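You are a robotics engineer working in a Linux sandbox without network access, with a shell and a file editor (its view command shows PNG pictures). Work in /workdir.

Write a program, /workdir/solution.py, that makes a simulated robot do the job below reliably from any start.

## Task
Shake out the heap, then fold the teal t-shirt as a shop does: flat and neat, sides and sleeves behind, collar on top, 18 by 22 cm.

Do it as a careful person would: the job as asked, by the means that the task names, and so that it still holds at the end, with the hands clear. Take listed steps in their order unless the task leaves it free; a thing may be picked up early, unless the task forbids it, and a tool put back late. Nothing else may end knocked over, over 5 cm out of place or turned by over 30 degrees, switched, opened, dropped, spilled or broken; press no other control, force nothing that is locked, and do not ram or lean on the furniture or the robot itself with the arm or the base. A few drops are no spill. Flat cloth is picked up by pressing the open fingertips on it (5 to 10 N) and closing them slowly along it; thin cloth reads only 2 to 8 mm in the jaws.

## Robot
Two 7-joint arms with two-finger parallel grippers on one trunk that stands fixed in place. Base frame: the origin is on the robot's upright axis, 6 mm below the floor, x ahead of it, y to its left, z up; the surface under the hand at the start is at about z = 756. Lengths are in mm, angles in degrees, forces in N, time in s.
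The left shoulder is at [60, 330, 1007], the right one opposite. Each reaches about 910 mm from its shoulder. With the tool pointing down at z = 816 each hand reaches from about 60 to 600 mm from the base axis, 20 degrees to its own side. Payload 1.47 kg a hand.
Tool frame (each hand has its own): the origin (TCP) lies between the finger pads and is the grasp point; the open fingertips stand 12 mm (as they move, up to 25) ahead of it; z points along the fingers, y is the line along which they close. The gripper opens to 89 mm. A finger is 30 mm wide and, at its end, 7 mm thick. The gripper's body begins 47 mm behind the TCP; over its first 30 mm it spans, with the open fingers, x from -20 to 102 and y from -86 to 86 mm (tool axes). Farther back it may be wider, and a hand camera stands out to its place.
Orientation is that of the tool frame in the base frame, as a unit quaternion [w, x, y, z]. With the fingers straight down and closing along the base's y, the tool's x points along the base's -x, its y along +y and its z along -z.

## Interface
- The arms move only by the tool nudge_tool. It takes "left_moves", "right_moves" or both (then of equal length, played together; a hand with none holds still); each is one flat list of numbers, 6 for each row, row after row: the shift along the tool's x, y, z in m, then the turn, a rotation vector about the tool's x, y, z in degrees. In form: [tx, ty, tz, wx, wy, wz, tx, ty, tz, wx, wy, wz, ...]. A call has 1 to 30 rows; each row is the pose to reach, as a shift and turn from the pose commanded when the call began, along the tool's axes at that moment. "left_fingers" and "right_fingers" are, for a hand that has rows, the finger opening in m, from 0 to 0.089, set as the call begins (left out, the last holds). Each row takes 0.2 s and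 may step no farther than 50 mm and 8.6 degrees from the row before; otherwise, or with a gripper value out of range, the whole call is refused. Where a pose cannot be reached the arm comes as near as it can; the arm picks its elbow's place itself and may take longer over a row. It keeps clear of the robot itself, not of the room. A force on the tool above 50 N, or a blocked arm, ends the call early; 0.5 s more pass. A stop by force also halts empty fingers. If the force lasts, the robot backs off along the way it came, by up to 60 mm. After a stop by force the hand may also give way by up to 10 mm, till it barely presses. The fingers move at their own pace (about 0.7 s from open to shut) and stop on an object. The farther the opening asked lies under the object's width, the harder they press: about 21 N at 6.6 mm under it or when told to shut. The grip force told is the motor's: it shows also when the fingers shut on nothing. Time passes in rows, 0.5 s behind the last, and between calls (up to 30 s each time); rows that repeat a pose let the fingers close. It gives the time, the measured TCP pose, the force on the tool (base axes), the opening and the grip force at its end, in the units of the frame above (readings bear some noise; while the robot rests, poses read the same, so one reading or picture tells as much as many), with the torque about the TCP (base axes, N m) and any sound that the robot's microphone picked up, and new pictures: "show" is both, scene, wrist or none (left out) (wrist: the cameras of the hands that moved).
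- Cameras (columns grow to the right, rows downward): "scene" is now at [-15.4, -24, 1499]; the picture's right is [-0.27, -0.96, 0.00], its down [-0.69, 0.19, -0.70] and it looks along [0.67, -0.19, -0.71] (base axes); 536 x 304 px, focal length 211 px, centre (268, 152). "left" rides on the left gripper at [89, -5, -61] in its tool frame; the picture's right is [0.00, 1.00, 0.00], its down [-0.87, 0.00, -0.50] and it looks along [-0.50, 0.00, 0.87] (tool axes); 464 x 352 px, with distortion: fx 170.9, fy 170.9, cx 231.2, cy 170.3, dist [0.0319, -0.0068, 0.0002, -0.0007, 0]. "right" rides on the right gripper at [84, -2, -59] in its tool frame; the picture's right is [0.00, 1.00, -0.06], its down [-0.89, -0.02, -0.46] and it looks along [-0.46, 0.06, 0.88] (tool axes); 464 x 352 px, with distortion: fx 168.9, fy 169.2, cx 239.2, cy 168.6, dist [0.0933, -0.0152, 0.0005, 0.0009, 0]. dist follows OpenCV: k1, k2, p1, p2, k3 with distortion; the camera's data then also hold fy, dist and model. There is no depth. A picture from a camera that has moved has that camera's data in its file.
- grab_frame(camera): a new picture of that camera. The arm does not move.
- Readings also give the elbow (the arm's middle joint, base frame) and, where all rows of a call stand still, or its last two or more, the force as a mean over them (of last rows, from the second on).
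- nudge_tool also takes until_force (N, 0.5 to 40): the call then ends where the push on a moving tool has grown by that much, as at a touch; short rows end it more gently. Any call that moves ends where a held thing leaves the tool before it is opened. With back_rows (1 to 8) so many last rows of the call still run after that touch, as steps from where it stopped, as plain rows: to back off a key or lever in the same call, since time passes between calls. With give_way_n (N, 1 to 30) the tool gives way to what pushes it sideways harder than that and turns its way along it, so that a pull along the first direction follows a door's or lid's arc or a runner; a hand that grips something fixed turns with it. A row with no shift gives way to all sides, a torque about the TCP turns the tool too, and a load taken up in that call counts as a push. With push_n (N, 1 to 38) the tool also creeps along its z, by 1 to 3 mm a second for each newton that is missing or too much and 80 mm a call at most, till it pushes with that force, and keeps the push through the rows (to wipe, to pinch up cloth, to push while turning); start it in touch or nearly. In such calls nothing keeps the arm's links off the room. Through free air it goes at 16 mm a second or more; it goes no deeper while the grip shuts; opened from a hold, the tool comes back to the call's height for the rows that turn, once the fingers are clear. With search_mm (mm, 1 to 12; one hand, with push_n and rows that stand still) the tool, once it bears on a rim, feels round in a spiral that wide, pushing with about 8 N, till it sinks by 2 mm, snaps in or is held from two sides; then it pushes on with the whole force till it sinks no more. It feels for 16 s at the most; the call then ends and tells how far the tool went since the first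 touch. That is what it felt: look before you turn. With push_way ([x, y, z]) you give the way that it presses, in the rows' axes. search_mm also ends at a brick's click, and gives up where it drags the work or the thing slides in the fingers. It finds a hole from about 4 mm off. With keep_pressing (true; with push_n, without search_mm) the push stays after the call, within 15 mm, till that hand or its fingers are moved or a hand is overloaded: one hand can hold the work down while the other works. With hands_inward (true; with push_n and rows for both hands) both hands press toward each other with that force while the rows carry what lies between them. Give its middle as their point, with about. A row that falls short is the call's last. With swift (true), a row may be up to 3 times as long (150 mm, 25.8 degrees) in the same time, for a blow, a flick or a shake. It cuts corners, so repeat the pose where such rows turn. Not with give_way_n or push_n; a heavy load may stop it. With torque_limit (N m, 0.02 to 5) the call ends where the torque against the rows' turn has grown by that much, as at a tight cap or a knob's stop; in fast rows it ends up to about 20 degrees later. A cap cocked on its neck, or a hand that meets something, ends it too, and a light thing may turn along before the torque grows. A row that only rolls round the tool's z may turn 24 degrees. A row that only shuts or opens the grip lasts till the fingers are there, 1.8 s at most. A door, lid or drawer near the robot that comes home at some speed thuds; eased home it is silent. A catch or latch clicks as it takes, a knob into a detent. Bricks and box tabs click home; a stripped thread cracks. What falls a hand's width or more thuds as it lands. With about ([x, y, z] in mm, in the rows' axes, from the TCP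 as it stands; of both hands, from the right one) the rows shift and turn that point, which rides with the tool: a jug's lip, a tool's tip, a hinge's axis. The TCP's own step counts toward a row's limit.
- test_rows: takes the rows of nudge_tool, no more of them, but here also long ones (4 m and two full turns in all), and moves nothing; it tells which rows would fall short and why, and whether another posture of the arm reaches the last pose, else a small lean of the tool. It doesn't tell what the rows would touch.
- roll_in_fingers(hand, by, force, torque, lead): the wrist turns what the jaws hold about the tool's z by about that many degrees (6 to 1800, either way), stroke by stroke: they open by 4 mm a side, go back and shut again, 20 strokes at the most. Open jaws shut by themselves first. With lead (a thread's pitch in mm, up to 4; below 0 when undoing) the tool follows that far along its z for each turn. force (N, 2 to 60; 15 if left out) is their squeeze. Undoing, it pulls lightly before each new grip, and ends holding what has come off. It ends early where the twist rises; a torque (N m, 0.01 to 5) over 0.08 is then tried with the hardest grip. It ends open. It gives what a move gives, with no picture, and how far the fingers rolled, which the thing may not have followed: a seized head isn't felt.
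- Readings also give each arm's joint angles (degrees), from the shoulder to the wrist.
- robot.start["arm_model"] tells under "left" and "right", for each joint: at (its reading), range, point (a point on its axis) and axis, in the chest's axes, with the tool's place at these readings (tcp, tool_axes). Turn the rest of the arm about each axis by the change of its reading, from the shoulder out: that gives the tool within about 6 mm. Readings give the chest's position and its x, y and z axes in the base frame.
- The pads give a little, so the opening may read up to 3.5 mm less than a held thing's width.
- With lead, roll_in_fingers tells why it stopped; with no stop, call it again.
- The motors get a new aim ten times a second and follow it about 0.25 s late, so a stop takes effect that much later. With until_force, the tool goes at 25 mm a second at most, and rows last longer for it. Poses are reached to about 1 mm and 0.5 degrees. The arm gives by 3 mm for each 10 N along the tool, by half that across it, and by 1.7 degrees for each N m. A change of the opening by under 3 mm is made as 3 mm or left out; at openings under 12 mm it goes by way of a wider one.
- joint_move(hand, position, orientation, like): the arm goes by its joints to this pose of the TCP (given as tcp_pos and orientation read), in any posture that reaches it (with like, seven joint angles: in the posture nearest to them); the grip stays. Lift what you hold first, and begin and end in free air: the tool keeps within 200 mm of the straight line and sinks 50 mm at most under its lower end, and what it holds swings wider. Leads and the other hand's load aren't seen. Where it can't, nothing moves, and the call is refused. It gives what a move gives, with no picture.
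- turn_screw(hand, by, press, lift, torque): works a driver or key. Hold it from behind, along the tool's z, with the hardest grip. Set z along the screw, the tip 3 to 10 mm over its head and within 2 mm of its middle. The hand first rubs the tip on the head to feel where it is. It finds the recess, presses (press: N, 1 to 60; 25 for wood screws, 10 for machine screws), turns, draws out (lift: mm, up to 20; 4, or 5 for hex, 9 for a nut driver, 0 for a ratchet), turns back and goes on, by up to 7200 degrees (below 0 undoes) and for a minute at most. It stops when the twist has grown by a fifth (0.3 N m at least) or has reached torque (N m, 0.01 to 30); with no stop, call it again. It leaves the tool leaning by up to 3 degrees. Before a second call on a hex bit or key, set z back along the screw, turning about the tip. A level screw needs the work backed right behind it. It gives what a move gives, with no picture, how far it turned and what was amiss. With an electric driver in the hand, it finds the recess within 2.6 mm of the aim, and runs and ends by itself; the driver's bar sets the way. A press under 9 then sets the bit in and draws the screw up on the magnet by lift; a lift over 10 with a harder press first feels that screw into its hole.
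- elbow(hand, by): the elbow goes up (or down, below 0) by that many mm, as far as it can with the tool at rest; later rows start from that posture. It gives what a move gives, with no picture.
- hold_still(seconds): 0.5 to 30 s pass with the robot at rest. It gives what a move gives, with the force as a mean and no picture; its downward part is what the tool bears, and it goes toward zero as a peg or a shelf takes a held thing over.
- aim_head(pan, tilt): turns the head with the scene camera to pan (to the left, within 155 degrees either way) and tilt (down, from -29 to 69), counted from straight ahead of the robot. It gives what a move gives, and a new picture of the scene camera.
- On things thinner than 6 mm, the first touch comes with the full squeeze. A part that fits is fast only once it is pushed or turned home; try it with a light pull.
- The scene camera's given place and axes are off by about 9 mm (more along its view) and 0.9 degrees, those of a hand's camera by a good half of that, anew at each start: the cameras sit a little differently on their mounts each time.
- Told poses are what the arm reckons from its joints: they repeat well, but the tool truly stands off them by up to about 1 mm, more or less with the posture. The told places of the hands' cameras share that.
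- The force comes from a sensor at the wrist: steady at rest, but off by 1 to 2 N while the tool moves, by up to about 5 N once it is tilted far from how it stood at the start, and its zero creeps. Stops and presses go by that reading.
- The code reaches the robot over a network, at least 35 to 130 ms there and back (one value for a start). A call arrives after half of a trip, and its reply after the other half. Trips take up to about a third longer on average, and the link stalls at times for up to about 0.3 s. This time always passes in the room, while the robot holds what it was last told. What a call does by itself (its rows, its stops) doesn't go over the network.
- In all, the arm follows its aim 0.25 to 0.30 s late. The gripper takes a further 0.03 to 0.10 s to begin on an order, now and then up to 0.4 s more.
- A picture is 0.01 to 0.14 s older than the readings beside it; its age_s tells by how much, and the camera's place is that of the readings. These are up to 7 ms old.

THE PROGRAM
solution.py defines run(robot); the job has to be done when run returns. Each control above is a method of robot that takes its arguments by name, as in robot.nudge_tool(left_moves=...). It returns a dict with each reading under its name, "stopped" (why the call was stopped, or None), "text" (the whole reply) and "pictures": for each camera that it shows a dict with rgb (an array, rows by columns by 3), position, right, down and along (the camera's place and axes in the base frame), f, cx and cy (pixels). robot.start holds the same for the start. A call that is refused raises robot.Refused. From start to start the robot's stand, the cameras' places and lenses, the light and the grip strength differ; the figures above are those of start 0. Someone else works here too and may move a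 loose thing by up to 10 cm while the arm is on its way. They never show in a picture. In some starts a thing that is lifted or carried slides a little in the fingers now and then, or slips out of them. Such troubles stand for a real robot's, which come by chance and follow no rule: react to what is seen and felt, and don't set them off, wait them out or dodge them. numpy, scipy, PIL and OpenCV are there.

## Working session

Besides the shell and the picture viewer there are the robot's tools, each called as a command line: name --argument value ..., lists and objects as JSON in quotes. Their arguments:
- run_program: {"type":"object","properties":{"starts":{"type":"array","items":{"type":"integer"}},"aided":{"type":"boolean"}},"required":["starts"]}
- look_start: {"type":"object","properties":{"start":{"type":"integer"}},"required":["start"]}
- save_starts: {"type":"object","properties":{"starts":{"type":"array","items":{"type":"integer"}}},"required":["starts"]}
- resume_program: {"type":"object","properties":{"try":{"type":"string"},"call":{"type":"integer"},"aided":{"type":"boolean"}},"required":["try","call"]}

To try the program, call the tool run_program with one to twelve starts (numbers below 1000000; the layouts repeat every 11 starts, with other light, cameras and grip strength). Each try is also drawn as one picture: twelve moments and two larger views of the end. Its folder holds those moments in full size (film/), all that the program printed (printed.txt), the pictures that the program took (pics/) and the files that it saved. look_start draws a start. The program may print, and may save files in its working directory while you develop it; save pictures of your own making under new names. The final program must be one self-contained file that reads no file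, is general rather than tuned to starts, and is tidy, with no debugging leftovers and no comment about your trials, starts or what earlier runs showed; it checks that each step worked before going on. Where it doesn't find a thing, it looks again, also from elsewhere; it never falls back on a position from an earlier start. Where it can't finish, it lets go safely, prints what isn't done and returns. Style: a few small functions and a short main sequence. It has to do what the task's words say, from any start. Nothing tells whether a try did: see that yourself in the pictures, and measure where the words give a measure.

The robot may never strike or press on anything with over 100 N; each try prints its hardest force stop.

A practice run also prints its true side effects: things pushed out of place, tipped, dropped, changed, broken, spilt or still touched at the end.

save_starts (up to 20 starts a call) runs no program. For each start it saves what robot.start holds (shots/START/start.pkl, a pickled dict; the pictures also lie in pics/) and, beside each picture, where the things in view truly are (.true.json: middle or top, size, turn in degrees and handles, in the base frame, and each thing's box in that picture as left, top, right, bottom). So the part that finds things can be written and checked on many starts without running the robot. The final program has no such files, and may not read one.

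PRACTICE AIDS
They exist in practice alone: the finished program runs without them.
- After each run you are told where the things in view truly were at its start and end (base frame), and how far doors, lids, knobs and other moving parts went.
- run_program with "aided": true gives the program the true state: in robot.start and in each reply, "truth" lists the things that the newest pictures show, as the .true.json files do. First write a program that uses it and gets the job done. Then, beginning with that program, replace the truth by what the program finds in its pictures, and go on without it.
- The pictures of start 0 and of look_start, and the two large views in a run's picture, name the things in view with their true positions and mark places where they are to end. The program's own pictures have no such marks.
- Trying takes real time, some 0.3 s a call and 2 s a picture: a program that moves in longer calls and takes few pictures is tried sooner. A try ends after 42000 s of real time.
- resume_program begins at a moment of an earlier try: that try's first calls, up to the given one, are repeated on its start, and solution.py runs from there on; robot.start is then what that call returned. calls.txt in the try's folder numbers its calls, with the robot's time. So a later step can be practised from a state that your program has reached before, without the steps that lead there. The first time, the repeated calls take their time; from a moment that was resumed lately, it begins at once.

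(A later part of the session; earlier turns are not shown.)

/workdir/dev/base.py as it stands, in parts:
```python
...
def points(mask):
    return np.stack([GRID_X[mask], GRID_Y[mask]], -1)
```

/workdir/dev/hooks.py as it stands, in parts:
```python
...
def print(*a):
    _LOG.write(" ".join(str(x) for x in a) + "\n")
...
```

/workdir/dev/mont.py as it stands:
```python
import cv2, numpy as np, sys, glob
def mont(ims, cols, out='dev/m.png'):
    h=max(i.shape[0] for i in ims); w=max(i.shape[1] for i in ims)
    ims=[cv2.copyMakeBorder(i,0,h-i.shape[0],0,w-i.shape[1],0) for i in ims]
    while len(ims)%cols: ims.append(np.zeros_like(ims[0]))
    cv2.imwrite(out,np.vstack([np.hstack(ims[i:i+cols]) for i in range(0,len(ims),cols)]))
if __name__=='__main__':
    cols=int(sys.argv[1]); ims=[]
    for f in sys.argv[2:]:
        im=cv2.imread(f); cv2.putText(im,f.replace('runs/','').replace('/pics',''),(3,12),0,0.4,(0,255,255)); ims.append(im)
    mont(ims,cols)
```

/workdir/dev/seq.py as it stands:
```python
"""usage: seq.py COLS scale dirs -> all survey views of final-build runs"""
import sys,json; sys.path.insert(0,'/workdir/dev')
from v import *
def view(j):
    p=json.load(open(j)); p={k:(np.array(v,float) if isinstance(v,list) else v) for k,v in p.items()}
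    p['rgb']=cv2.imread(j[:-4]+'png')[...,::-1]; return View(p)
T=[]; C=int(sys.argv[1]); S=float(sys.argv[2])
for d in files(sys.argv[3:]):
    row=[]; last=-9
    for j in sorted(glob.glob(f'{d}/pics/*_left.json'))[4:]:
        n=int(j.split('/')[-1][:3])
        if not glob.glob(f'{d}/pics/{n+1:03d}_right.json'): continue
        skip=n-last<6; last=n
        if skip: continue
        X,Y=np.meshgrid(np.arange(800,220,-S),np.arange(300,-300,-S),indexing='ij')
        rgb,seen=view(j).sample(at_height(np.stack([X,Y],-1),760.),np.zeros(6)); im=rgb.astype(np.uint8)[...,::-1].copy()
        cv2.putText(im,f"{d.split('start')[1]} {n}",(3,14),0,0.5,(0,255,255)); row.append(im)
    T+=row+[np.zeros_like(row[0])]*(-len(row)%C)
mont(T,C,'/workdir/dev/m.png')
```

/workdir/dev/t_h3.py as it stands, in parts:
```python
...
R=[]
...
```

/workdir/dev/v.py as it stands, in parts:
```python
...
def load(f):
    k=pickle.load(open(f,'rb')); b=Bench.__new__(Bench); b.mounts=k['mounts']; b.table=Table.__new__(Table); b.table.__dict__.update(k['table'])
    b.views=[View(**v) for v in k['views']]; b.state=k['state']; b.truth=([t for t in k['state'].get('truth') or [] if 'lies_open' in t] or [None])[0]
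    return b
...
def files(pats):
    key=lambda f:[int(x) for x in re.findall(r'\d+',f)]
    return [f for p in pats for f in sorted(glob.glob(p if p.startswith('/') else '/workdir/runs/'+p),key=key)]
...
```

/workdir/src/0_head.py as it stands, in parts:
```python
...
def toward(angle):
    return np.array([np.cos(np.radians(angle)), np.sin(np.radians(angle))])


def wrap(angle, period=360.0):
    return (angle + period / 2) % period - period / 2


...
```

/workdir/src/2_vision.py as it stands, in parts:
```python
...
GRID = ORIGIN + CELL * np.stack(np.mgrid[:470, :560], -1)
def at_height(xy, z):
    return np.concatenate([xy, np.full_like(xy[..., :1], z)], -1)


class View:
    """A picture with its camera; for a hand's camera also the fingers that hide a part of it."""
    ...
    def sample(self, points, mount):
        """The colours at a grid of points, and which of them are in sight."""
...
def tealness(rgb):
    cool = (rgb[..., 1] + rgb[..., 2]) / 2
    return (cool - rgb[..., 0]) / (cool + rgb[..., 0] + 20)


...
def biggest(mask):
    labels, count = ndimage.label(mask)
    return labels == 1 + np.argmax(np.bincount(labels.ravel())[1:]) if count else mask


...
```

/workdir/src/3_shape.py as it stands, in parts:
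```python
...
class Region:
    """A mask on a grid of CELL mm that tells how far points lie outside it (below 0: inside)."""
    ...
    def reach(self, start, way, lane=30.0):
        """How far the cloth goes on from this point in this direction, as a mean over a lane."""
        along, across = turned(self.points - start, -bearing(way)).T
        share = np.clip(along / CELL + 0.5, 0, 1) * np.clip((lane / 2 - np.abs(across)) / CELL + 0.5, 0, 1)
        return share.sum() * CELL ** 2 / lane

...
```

```bash
cd /workdir && sed -n 800,1114p solution.py
```

```text
def shake_and_lay(bench, hand):
    """Lets the cloth hang from one hand, shakes it, and draws it out lengthwise across the table."""
    arms, table, side, other = bench.arms, bench.table, SIDE[hand], OTHER[hand]
    top = place(hand, table.spot(305, -55 * side), table.z + 620)
    top = leaned_out(hand, top, 65 - np.linalg.norm(top[4:]))
    arms.move({h: arms.raised(h, max(0, table.z + 176 - arms.position(h)[2])) for h in HANDS},
              {other: parked(other), hand: top})
    low = top - [0, 0, 125, 0, 0, 0]
    arms.move(*[{hand: pose} for pose in (low, top, top, low, top, top)], step=130)
    arms.check_hold(hand)
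    arms.move({hand: place(hand, table.spot(303, -204 * side), table.z + 537)},
              {hand: place(hand, table.spot(250, 300 * side), table.z + 26, -side * 60)}, step=90)
    arms.check_hold(hand)


def find_tail(bench, hand):
    """The end of the laid cloth that lies farthest from the hand which holds it, and the merit that chose it."""
    held = bench.arms.position(hand)[:2]
    view = bench.arms.view("scene")
    cloth = bench.cloth_in([view], 8)
    if not cloth:
        raise Failed("the laid cloth isn't to be seen")

    def merit(rim):
        return np.linalg.norm(rim - held, axis=1)

    return best_corner(cloth, merit), merit


def between_hands(bench, span, headings):
    """Gives a function for poses in which both hands hold an edge of this length across the table."""
    def station(depth, height):
        poses = {}
        for hand in HANDS:
            xy = bench.table.ahead(depth, SIDE[hand] * span / 2)
            poses[hand] = place(hand, xy, bench.table.z + height, headings[hand])
            poses[hand][2] = max(poses[hand][2], bench.table.z + lowest(poses[hand], 40) + 8)
        return apart(poses)
    return station


def hang_between(bench, drop, slack=90.0):
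    """Lifts the cloth with both hands and draws it taut between them."""
    arms = bench.arms
    line = (arms.position("left") - arms.position("right"))[:2]
    turn = wrap(90 - bearing(line))
    headings = {hand: np.clip(arms.pose(hand)[3] + turn, -120 - 15 * SIDE[hand], 120 - 15 * SIDE[hand])
                for hand in HANDS}
    span = np.linalg.norm(line)
    arms.move(apart({hand: arms.raised(hand, 150) for hand in HANDS}),
              between_hands(bench, span - 25, headings)(290, drop + 36))
    arms.move(between_hands(bench, span + slack, headings)(290, drop + 36), step=45, until_force=2.5)
    arms.check_hold(*HANDS)
    span = np.linalg.norm(arms.position("left") - arms.position("right"))
    return span, between_hands(bench, span - 8, headings)


def lay_down(bench, station, drop, start, end):
    """Sweeps the hanging cloth down onto the table, from one distance to its near edge to another."""
    bench.arms.move(station(start, drop + 21), station(end - np.sign(end - start) * 30, 46), station(end, 0), step=90)
    bench.arms.check_hold(*HANDS)


def lay_diagonal(bench, station):
    """Lays the shirt down doubled along its diagonal, and once more the other way if its print shows."""
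    lay_down(bench, station, 330, 470, 110)
    view = bench.arms.view("scene")
    cloth = bench.cloth_in([view], 8)
    if cloth and cloth.print_area > PRINT_SHOWS:
        bench.arms.move(station(90, 276), station(50, 351), step=90)
        lay_down(bench, station, 330, 50, 410)
    bench.let_go(*HANDS)


def shake_out(bench, cloth):
    """Passes the cloth from hand to hand by its lowest corner till its diagonal is held; lays it down so."""
    arms, hand = bench.arms, pick_up(bench, cloth)
    for turn in range(5):
        shake_and_lay(bench, hand)
        tail, merit = find_tail(bench, hand)
        if merit(tail[None])[0] < 0.75 * DIAGONAL:
            bench.let_go(hand)
            arms.move({hand: arms.raised(hand, 110)})
            pinch_corner(bench, OTHER[hand], tail, merit, {hand: parked(hand)})
        else:
            pinch_corner(bench, OTHER[hand], tail, merit)
            span, station = hang_between(bench, 330)
            if span > 0.905 * DIAGONAL or turn >= 3:
                return lay_diagonal(bench, station)
            bench.let_go(hand)
        hand = OTHER[hand]
    raise Failed("the shirt doesn't hang open")


def free_shoulders(lie, cloth):
    """The points of the pattern at which both shoulders can be gripped, with their spots; None if one is covered."""
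    found = []
    for mirror in (1, MIRROR):
        spots = ((point, lie.locate(cloth, point)) for point in SHOULDER_GRIPS * mirror)
        found.append(next(((point, spot) for point, spot in spots if spot is not None), None))
    return found if all(found) else None


def spread_by_shoulders(bench, lie, shoulders):
    """Lifts the shirt by its shoulders, shakes it, and draws it out on the table collar first."""
    points, spots = map(np.array, zip(*shoulders))
    ways = [unit(lie.on_table(point + [0.85, 0.53 * np.sign(point[1])]) - lie.on_table(point)) for point in points]
    bench.pinch_two(list(zip(spots, ways)), 40)
    drop = points[:, 0].mean() - HEM_CORNER[0]
    _, station = hang_between(bench, drop, slack=30)
    low, high = station(290, drop + 6), station(290, drop + 106)
    bench.arms.move(high, high, low, high, high, low, high, high, step=130)
    if ways[0][0] + ways[1][0] < 0:
        lay_down(bench, station, drop, 540, 490 - drop)
    else:
        lay_down(bench, station, drop, 20, 65 + drop)
    bench.let_go(*HANDS)


def body_is_flat(lie, cloth, tolerance):
    """Whether the outline is that of the pattern, sleeves aside, and in the pattern's proportions."""
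    def slenderness(points):
        return np.sum(np.abs(points[:, 1]) < 120) / max(1, np.sum(np.abs(points[:, 0] + 110) < 45))

    return (lie.error < 3.5 and lie.worst < 16
            and abs(slenderness(lie.in_pattern(cloth.points)) / slenderness(PATTERN.points) - 1) < tolerance)


def sleeve_fault(lie, cloth):
    return cloth.outside(lie.on_table(PATTERN_RIM[near_sleeve(PATTERN_RIM)])).max()


def spread(bench):
    """Brings the shirt to lie flat on its face, and tells how it lies."""
    tries_by_shoulders = 0
    for _ in range(8):
        cloth = bench.survey()
        flat = refined(cloth, fit_lie(cloth, FLAT).values, sleeves=0)
        face_down = cloth.print_area < PRINT_SHOWS
        lie = flat if flat.error < 6 else fit_lie(cloth, ONE_CREASE)
        leeway = 1.8 if tries_by_shoulders == 2 else 1.0
        if face_down and body_is_flat(flat, cloth, 0.03 * leeway) and sleeve_fault(flat, cloth) < 22 * leeway:
            return flat, cloth
        shoulders = face_down and tries_by_shoulders < 2 and lie.error < 10 and free_shoulders(lie, cloth)
        if shoulders:
            spread_by_shoulders(bench, lie, shoulders)
            tries_by_shoulders += 1
        else:
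            shake_out(bench, cloth)
            tries_by_shoulders = 0
    raise Failed("the shirt could not be spread flat")


def put_down(bench):
    """Lowers whatever still hangs from the hands onto the middle of the table, and lets go."""
    arms, table = bench.arms, bench.table
    held = {hand: arms.pose(hand) for hand in HANDS if arms.holds(hand)}
    if any(pose[2] > table.z + 90 for pose in held.values()):
        shift = table.ahead(290) - np.mean([pose[:2] for pose in held.values()], axis=0)
        over = {hand: place(hand, pose[:2] + shift, pose[2], pose[3]) for hand, pose in held.items()}
        with suppress(Failed):
            arms.move({hand: parked(hand) for hand in HANDS if hand not in held}, over,
                      {hand: place(hand, pose, table.z + 80, pose[3]) for hand, pose in over.items()})
    with suppress(Failed):
        bench.let_go(*HANDS)


# ---------------------------------------------------------------- folding

WIDTH, LENGTH = 180.0, 220.0
STRIP = 169.0
STATIONS = np.array([-190.0, -100.0, 0.0, 90.0, 155.0])
LAST_BEGINNING = 1100.0


def fold_over(bench, grips, targets, jaws, rest, arc, gap, rolls=(0, 0), **pinching):
    """Pinches two points and carries them in an arc to their targets; gives a function for poses farther on."""
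    arms, z = bench.arms, bench.table.z
    which, deeper = bench.pinch_two(grips, jaws, targets, gap, **pinching)
    start = {hand: arms.pose(hand) for hand in HANDS}

    def station(part, onward=0.0, height=rest):
        poses = {}
        for hand, k in which.items():
            way = targets[k] + deeper[hand] * grips[k][1] - start[hand][:2]
            xy = start[hand][:2] + part * way + onward * unit(way)
            poses[hand] = place(hand, xy, z + 36, start[hand][3], -rolls[k] * part * unit(way))
            rise = part * height + 2 * arc * part * (1 - part) * np.linalg.norm(way)
            poses[hand][2] = z + lowest(poses[hand], 35) + 3 + rise
        return apart(poses, gap=gap)

    arms.move(*map(station, (0.06, 0.2, 0.38, 0.58, 0.78, 0.93, 1.0)), step=90)
    arms.check_hold(*HANDS)
    return lambda onward, height: station(1.0, onward, height)


def edge(lie, cloth, side):
    """How far one edge lies from the shirt's middle line, at each of the stations along it."""
    return np.array([cloth.reach(lie.middle + at * toward(lie.axis), side * toward(lie.axis + 90)) for at in STATIONS])


def fold_side(bench, lie, cloth, side, creases):
    """Folds one side and its sleeve onto the back, with the crease this far from the middle at hem and sleeve."""
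    axes = np.array([toward(lie.axis), side * toward(lie.axis + 90)])
    out = axes[1]
    grips, targets = [], []
    for corner, sticks_out, inset, allowance, crease in ((HEM_CORNER, (-1, 1), (18, -12), (0, 20), creases[0]),
                                                         (SLEEVE_TIP, (0.2, 1), (-3, -14), (4, 35), creases[1])):
        expected = lie.middle + lie.size * corner @ axes
        tip = cloth.tip(expected, unit(sticks_out @ axes))
        grips.append((tip + inset @ axes, out))
        spot = (tip + expected) / 2 + inset @ axes
        targets.append(spot + 2 * (crease - (spot - lie.middle) @ out) * out + allowance @ axes)
    fold_over(bench, grips, targets, jaws=36, rest=14, arc=0.7, gap=60, rolls=(0, 25))
    bench.let_go(*HANDS, width=35)


def collar_offset(lie, cloth):
    """How far to the left of the body's middle line the collar lies; where its tips disagree, the lesser offset."""
    offsets = [lie.in_pattern(cloth.tip(lie.on_table(tip), toward(lie.axis), 45))[1] - tip[1]
               for tip in (COLLAR_TIP, COLLAR_TIP * MIRROR)]
    return np.clip(np.mean(offsets) if np.ptp(offsets) < 16 else min(offsets, key=abs), -16, 16)


def fold_sides(bench, lie, cloth):
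    """Folds both sides onto the back, evenly about the collar; gives the strip that results."""
    aim = STRIP / 2 + np.interp(STATIONS, [HEM_CORNER[0], COLLAR_TIP[0]], [0, collar_offset(lie, cloth)])
    fold_side(bench, lie, cloth, 1, aim[[0, 3]])
    cloth = bench.survey(lie.middle)
    lie = refined(cloth, [*lie.middle, lie.axis, lie.size, STRIP / 2, 90], sleeves=0)
    first = edge(lie, cloth, 1)
    if lie.error > 5 or np.abs(first - aim).max() > 22:
        raise Failed("the first side isn't folded straight")
    second = STRIP - np.clip(first, aim - 10, aim + 10)
    fold_side(bench, lie, cloth, -1, np.polyval(np.polyfit(STATIONS, second, 1), STATIONS[[0, 3]]))
    cloth = bench.survey(lie.middle)
    widths = edge(lie, cloth, 1) + edge(lie, cloth, -1)
    if np.abs(widths - STRIP).max() > 24:
        raise Failed("the second side isn't folded straight")
    return lie, cloth


def fold_in_half(bench, lie, cloth):
    """Turns the collar's end of the strip over onto the hem's end, and strokes the collar flat in letting go.

    The jaws are set down wide, so that the outer fingers stand beyond the collar's tips and scoop them up.
    """
    left, right = edge(lie, cloth, 1), edge(lie, cloth, -1)
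    slope, offset = np.polyfit(STATIONS, (left - right) / 2, 1)
    middle = lie.middle + offset * toward(lie.axis + 90)
    along = toward(lie.axis + np.degrees(slope))
    hem = middle - cloth.reach(middle, -along, 140) * along
    collar = middle + cloth.reach(middle, along, 120) * along
    allowance = 19 if along[0] < 0 else 28
    grips, targets = [], []
    for out in (turned(along, 90), turned(along, -90)):
        aside = max(cloth.reach(collar - 38 * along, out, 16) - 18, 65) * out
        below = 90 - cloth.reach(collar - 70 * along + aside - 3 * out, along, 16)
        grips.append((collar + aside - below * along, along))
        targets.append(hem + aside + (below + allowance) * along)
    onward = fold_over(bench, grips, targets, jaws=68, rest=23, arc=0.6, gap=18, least=3.3, together=True)
    bench.arms.grip(dict.fromkeys(HANDS, 70))
    bench.arms.move(onward(10, 21), onward(28, 25), onward(72, 17), onward(107, 5), onward(117, 55), step=30)
    return hem + LENGTH / 2 * along, along


def inspect(bench, middle, along):
    """Measures the folded shirt; gives the measures in words, and the worst of them as a share of what is neat."""
    cloth = bench.survey(middle)
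    if cloth.print_area < 5000:
        raise Failed("the shirt's front isn't on top")
    if bench.table.margin(cloth.points).min() < 0:
        raise Failed("the folded shirt hangs over the table's edge")
    _, sides, angle = cv2.minAreaRect(cloth.points.astype(np.float32))
    length, width = sides if abs(wrap(angle - bearing(along), 180)) < 45 else sides[::-1]
    filled = len(cloth.points) * CELL ** 2 / (length * width)
    height = bench.thickness(cloth)
    fault = max(abs(length - LENGTH) / 16, abs(width - WIDTH) / 15, (0.93 - filled) / 0.05, (height - 36) / 5)
    return f"{width:.0f} by {length:.0f} mm, {height:.0f} mm high, filling {filled:.0%} of that rectangle", fault


def fold_till_neat(bench):
    """Spreads and folds the shirt, beginning anew after a failed step or an untidy result."""
    allowed = 1.0
    for _ in range(10):
        try:
            lie, cloth = spread(bench)
            lie, strip = fold_sides(bench, lie, cloth)
            middle, along = fold_in_half(bench, lie, strip)
            measures, fault = inspect(bench, middle, along)
            print("Folded to", measures)
            if fault <= allowed:
                return
            allowed += 0.15
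        except Failed as trouble:
            print("A step failed:", trouble)
            put_down(bench)
        if bench.arms.state["clock"] > LAST_BEGINNING:
            break
    raise Failed("no attempt came out neat")


def run(robot):
    try:
        bench = Bench(robot)
    except Failed as trouble:
        print("Not done: the shirt is neither shaken out nor folded;", trouble)
        return
    try:
        fold_till_neat(bench)
    except Failed as trouble:
        print("Not done: the shirt isn't folded flat and to size;", trouble)
    with suppress(Failed):
        bench.arms.move(*bench.way_up(), {hand: parked(hand) for hand in HANDS})
```

```bash
cd /workdir; python dev/seq.py 11 4.3 031_start97 031_start100 031_start101 031_start98 && cp dev/m.png dev/m_long.png; ls runs/031_start98/film; ls runs/031_start98/pics | tail -8
```

```text
00_0s.png
01_10s.png
02_31s.png
03_36s.png
04_44s.png
05_63s.png
06_76s.png
07_93s.png
08_105s.png
09_119s.png
10_143s.png
11_156s.png
102_left.json
102_left.png
103_right.json
103_right.png
108_left.json
108_left.png
109_right.json
109_right.png
```

```bash
cd /workdir && python - <<'E'
import cv2,glob,numpy as np
rows=[]
for s in (98,91):
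    f=sorted(glob.glob(f'runs/031_start{s}/pics/*.png'))[-2:]
    rows.append(np.hstack([cv2.resize(cv2.imread(p),None,fx=1.8,fy=1.8,interpolation=cv2.INTER_CUBIC) for p in f]))
cv2.imwrite('dev/m_close.png',np.vstack(rows))
E
```

```text
(no output)
```

View /workdir/dev/m_close.png

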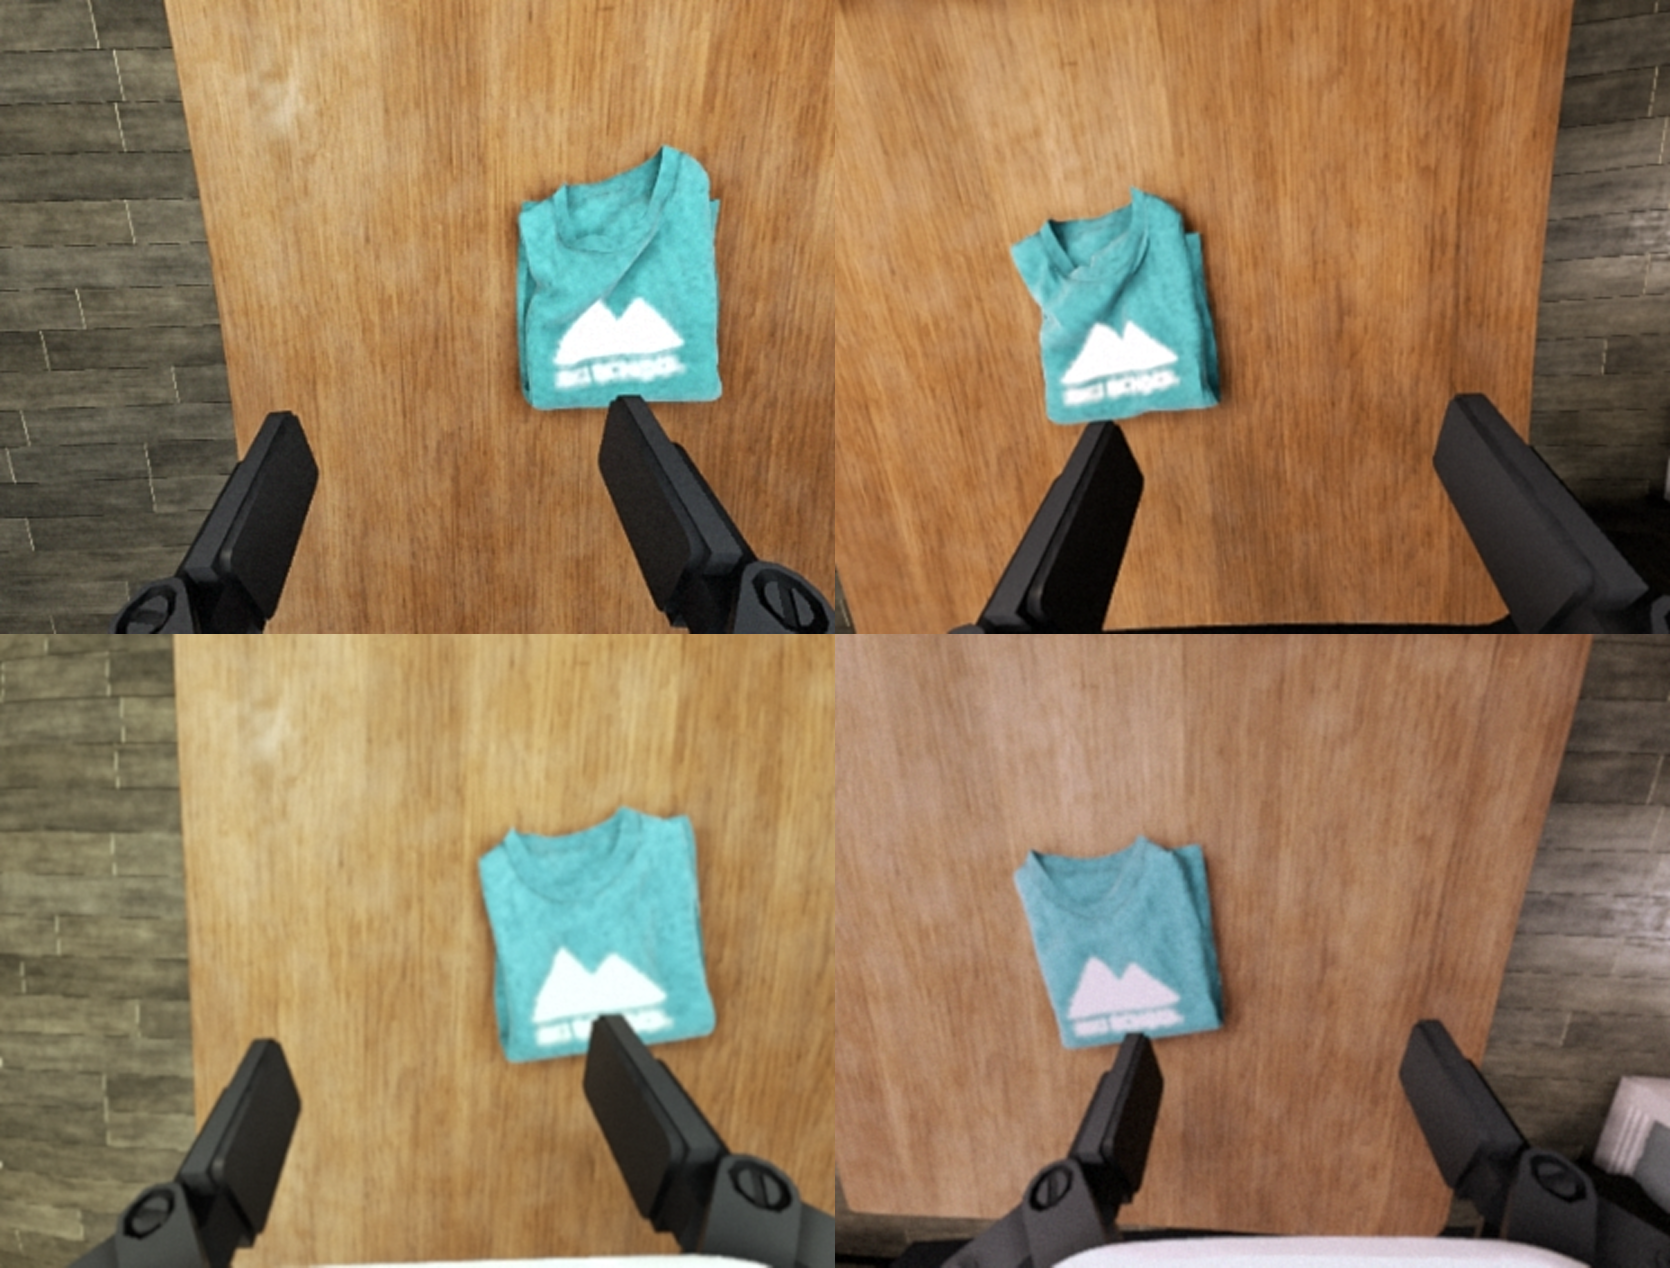

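View /workdir/dev/m_long.png

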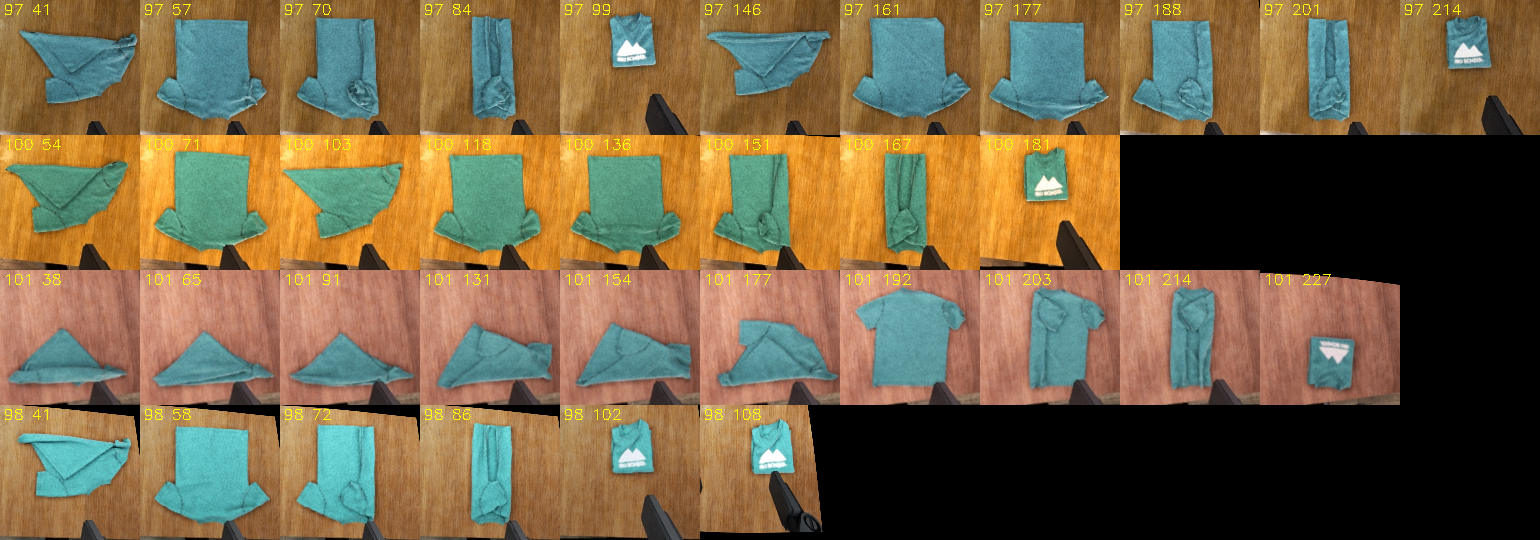

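```bash
cd /workdir
cat dev/v.py dev/fin.py; cat dev/build.sh
```

```text
"""usage: v.py COLS [-s scale] [-b x0,x1,y0,y1] [-raw] [-i viewindex] pkl-globs...  -> dev/m.png (top views, far = up)"""
import sys, pickle, glob, re, numpy as np, cv2
sys.path.insert(0,'/workdir/dev')
from mont import mont
exec(''.join(l for f in sorted(glob.glob('/workdir/src/*.py')) for l in open(f) if not l.rstrip().endswith('# DEV')))
def load(f):
    k=pickle.load(open(f,'rb')); b=Bench.__new__(Bench); b.mounts=k['mounts']; b.table=Table.__new__(Table); b.table.__dict__.update(k['table'])
    b.views=[View(**v) for v in k['views']]; b.state=k['state']; b.truth=([t for t in k['state'].get('truth') or [] if 'lies_open' in t] or [None])[0]
    return b
def top(b,box,s,idx=None,h=4):
    X,Y=np.meshgrid(np.arange(box[1],box[0],-s),np.arange(box[3],box[2],-s),indexing='ij'); P=at_height(np.stack([X,Y],-1),b.table.z+h)
    acc=0; w=1e-9
    for v in (b.views if idx is None else [b.views[idx]]):
        rgb,seen=v.sample(P,b.mounts[v.hand]); d=np.linalg.norm(P-v.picture['position'],axis=-1); ww=seen*(1000/d)**12
        acc=acc+rgb*ww[...,None]; w=w+ww[...,None]*1.0
    return np.ascontiguousarray(np.clip(acc/w,0,255).astype(np.uint8)[:,:,::-1])
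def pxf(box,s): return lambda p:(int(round((box[3]-p[1])/s)),int(round((box[1]-p[0])/s)))
def label(f): return re.sub(r'.*runs/(\d+)_start','\\1 s',f).replace('.pkl','').replace('/',' ')
def tile(f,box=(180,800,-380,380),s=2.0,idx=None,raw=False):
    b=load(f)
    if raw: im=np.ascontiguousarray(b.views[idx or 0].picture['rgb'][:,:,::-1])
    else:
        im=top(b,box,s,idx); px=pxf(box,s)
        if b.truth:
            for n,c in zip('hHsSn',b.truth['own_corners']+[b.truth['neck']]):
                cv2.circle(im,px(c),2,(0,0,255),-1); cv2.putText(im,n,px(c),0,0.5,(0,0,255))
    cv2.putText(im,label(f),(3,14),0,0.5,(0,255,255))
    return im
def files(pats):
    key=lambda f:[int(x) for x in re.findall(r'\d+',f)]
    return [f for p in pats for f in sorted(glob.glob(p if p.startswith('/') else '/workdir/runs/'+p),key=key)]
if __name__=='__main__':
    a=sys.argv[1:]; cols=int(a.pop(0)); kw={}
    while a[0].startswith('-'):
        o=a.pop(0)
        if o=='-s': kw['s']=float(a.pop(0))
        if o=='-b': kw['box']=[float(x) for x in a.pop(0).split(',')]
        if o=='-i': kw['idx']=int(a.pop(0))
        if o=='-raw': kw['raw']=True
    mont([tile(f,**kw) for f in files(a)],cols,'/workdir/dev/m.png')
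"""usage: fin.py COLS RUN [starts] -> last far (or near with -n) hand views of final-build runs, warped to top view"""
import sys,json; sys.path.insert(0,'/workdir/dev')
from v import *
a=sys.argv[1:]; near='-n' in a; a=[x for x in a if x!='-n']
T=[]
for d in files([a[1]+'_start*']):
    if a[2:] and d.split('start')[1] not in a[2:]: continue
    js=sorted(glob.glob(d+'/pics/*_left.json'))
    if len(js)<6: continue
    def view(j):
        p=json.load(open(j)); p={k:(np.array(v,float) if isinstance(v,list) else v) for k,v in p.items()}
        p['rgb']=cv2.imread(j[:-4]+'png')[...,::-1]; return View(p)
    far=view(js[-2]); rgb,seen=far.sample(at_height(GRID,775.),np.zeros(6))
    c=GRID[biggest(ndimage.binary_fill_holes(seen&(tealness(rgb)>0.14)&(GRID[...,0]<850)&(np.abs(GRID[...,1])<300)))].mean(0)
    v=view(js[-1]) if near and c[0]>500 else far
    X,Y=np.meshgrid(np.arange(c[0]+150,c[0]-150,-0.85),np.arange(c[1]+130,c[1]-130,-0.85),indexing='ij')
    rgb,seen=v.sample(at_height(np.stack([X,Y],-1),775.),np.zeros(6))
    m=np.median(rgb[tealness(rgb)>0.15],axis=0); im=np.clip(128+(rgb/m.mean()*110-110)*1.5,0,255).astype(np.uint8)[...,::-1].copy()
    cv2.putText(im,d.split('runs/')[1],(3,14),0,0.5,(0,255,255)); T.append(im)
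mont(T,int(a[0]),'/workdir/dev/m.png')
#!/bin/bash
cd /workdir
if [ "$1" = final ]; then cat src/*.py | grep -v '# DEV$' > solution.py
else cat src/*.py dev/hooks.py $@ > solution.py; fi
```

```bash
cd /workdir && cat > dev/skew.py <<'E'
import sys,json; sys.path.insert(0,'/workdir/dev')
from v import *
def view(j):
    p=json.load(open(j)); p={k:(np.array(v,float) if isinstance(v,list) else v) for k,v in p.items()}
    p['rgb']=cv2.imread(j[:-4]+'png')[...,::-1]; return View(p)
for d in files(sys.argv[1:]):
    L=sorted(glob.glob(d+'/pics/*_left.json')); R=sorted(glob.glob(d+'/pics/*_right.json'))
    if len(L)<6: continue
    m=True
    for j in (L[-2],R[-2]):
        rgb,seen=view(j).sample(at_height(GRID,757.),np.zeros(6))
        m=m&ndimage.binary_fill_holes(ndimage.binary_closing(biggest(seen&(tealness(rgb)>0.08)&(GRID[...,0]<850)&(GRID[...,0]>260)&(np.abs(GRID[...,1])<300)),iterations=3))
    c=Region(m); mid=c.points.mean(0)
    _,sides,angle=cv2.minAreaRect(c.points.astype(np.float32))
    a=wrap(angle,90)+(0 if mid[0]>500 else 180); al=toward(a); out=toward(a+90)
    ln=[c.reach(mid+s*55*out,al,36)+c.reach(mid+s*55*out,-al,36) for s in (1,-1)]
    print(d.split('/')[-1], np.round(ln), 'diff %5.1f'%(ln[0]-ln[1]), 'fill %.3f'%(len(c.points)*4/np.prod(sides)))
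E
python dev/skew.py '030_start*' '031_start*'
```

```text
030_start78 [208. 210.] diff  -1.9 fill 0.910
030_start79 [211. 210.] diff   1.3 fill 0.924
030_start80 [211. 210.] diff   1.4 fill 0.909
030_start81 [213. 213.] diff   0.7 fill 0.931
030_start82 [204. 209.] diff  -4.9 fill 0.893
030_start83 [190. 198.] diff  -8.1 fill 0.925
030_start84 [203. 202.] diff   1.1 fill 0.908
030_start85 [215. 206.] diff   9.0 fill 0.903
030_start86 [210. 218.] diff  -8.1 fill 0.906
030_start87 [123. 190.] diff -66.8 fill 0.723
030_start89 [206. 210.] diff  -4.0 fill 0.923
030_start110 [204. 206.] diff  -1.9 fill 0.913
031_start90 [207. 211.] diff  -3.9 fill 0.927
031_start91 [209. 205.] diff   4.0 fill 0.942
031_start92 [208. 210.] diff  -2.0 fill 0.929
031_start93 [204. 210.] diff  -5.7 fill 0.918
031_start94 [201. 211.] diff  -9.8 fill 0.914
031_start95 [215. 211.] diff   4.4 fill 0.957
031_start96 [208. 210.] diff  -1.5 fill 0.921
031_start97 [195. 202.] diff  -6.6 fill 0.931
031_start98 [202. 219.] diff -17.1 fill 0.894
031_start100 [194. 212.] diff -17.8 fill 0.893
031_start101 [199. 197.] diff   1.8 fill 0.933
031_start121 [210. 209.] diff   1.0 fill 0.928
```

```bash
cd /workdir && python - <<'E'
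import cv2,glob,numpy as np
rows=[]
for s in (100,97):
    f=sorted(glob.glob(f'runs/031_start{s}/pics/*.png'))[-2:]
    ims=[cv2.imread(p) for p in f]
    ims=[ims[0][50:270,230:450],ims[1][50:270,40:260]]
    film=cv2.imread(f'runs/031_start{s}/film.png')[740:850,265:375]
    rows.append(np.hstack([cv2.resize(i,(520,520),interpolation=cv2.INTER_CUBIC) for i in ims+[film]]))
cv2.imwrite('dev/m_close.png',np.vstack(rows))
E
```

```text
(no output)
```

View /workdir/dev/m_close.png

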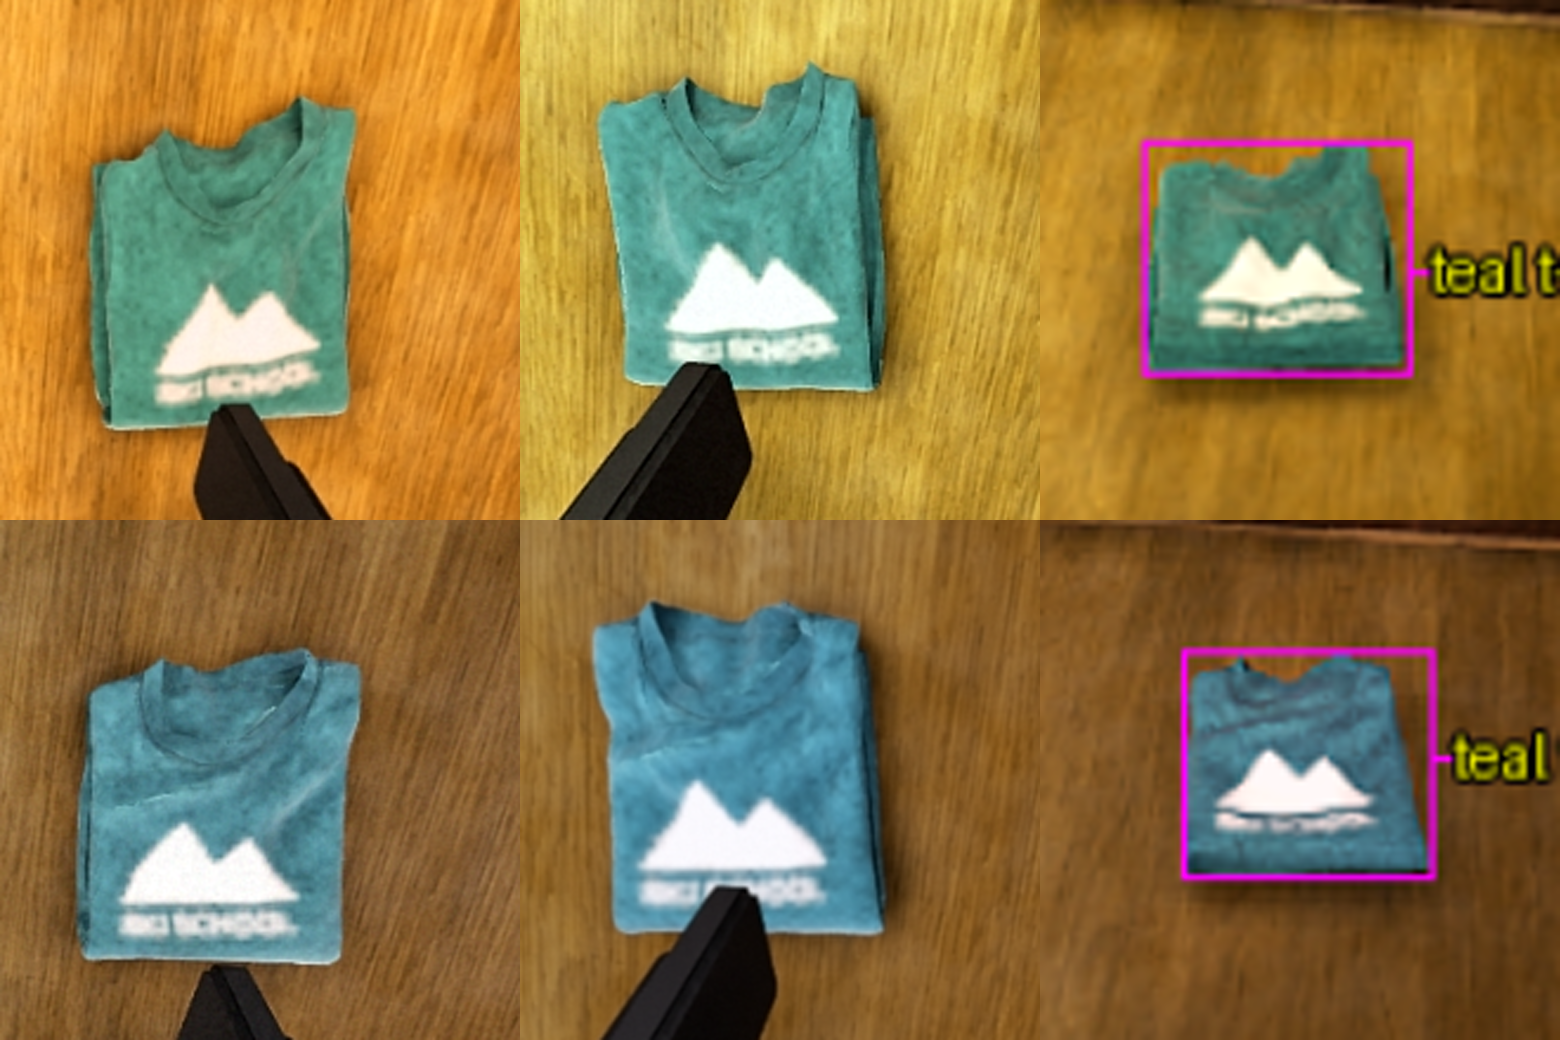

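save_starts --starts '[91]'

```text
shots/91: start.pkl, pics/000_scene.true.json, pics/000_right.true.json, pics/000_left.true.json
```

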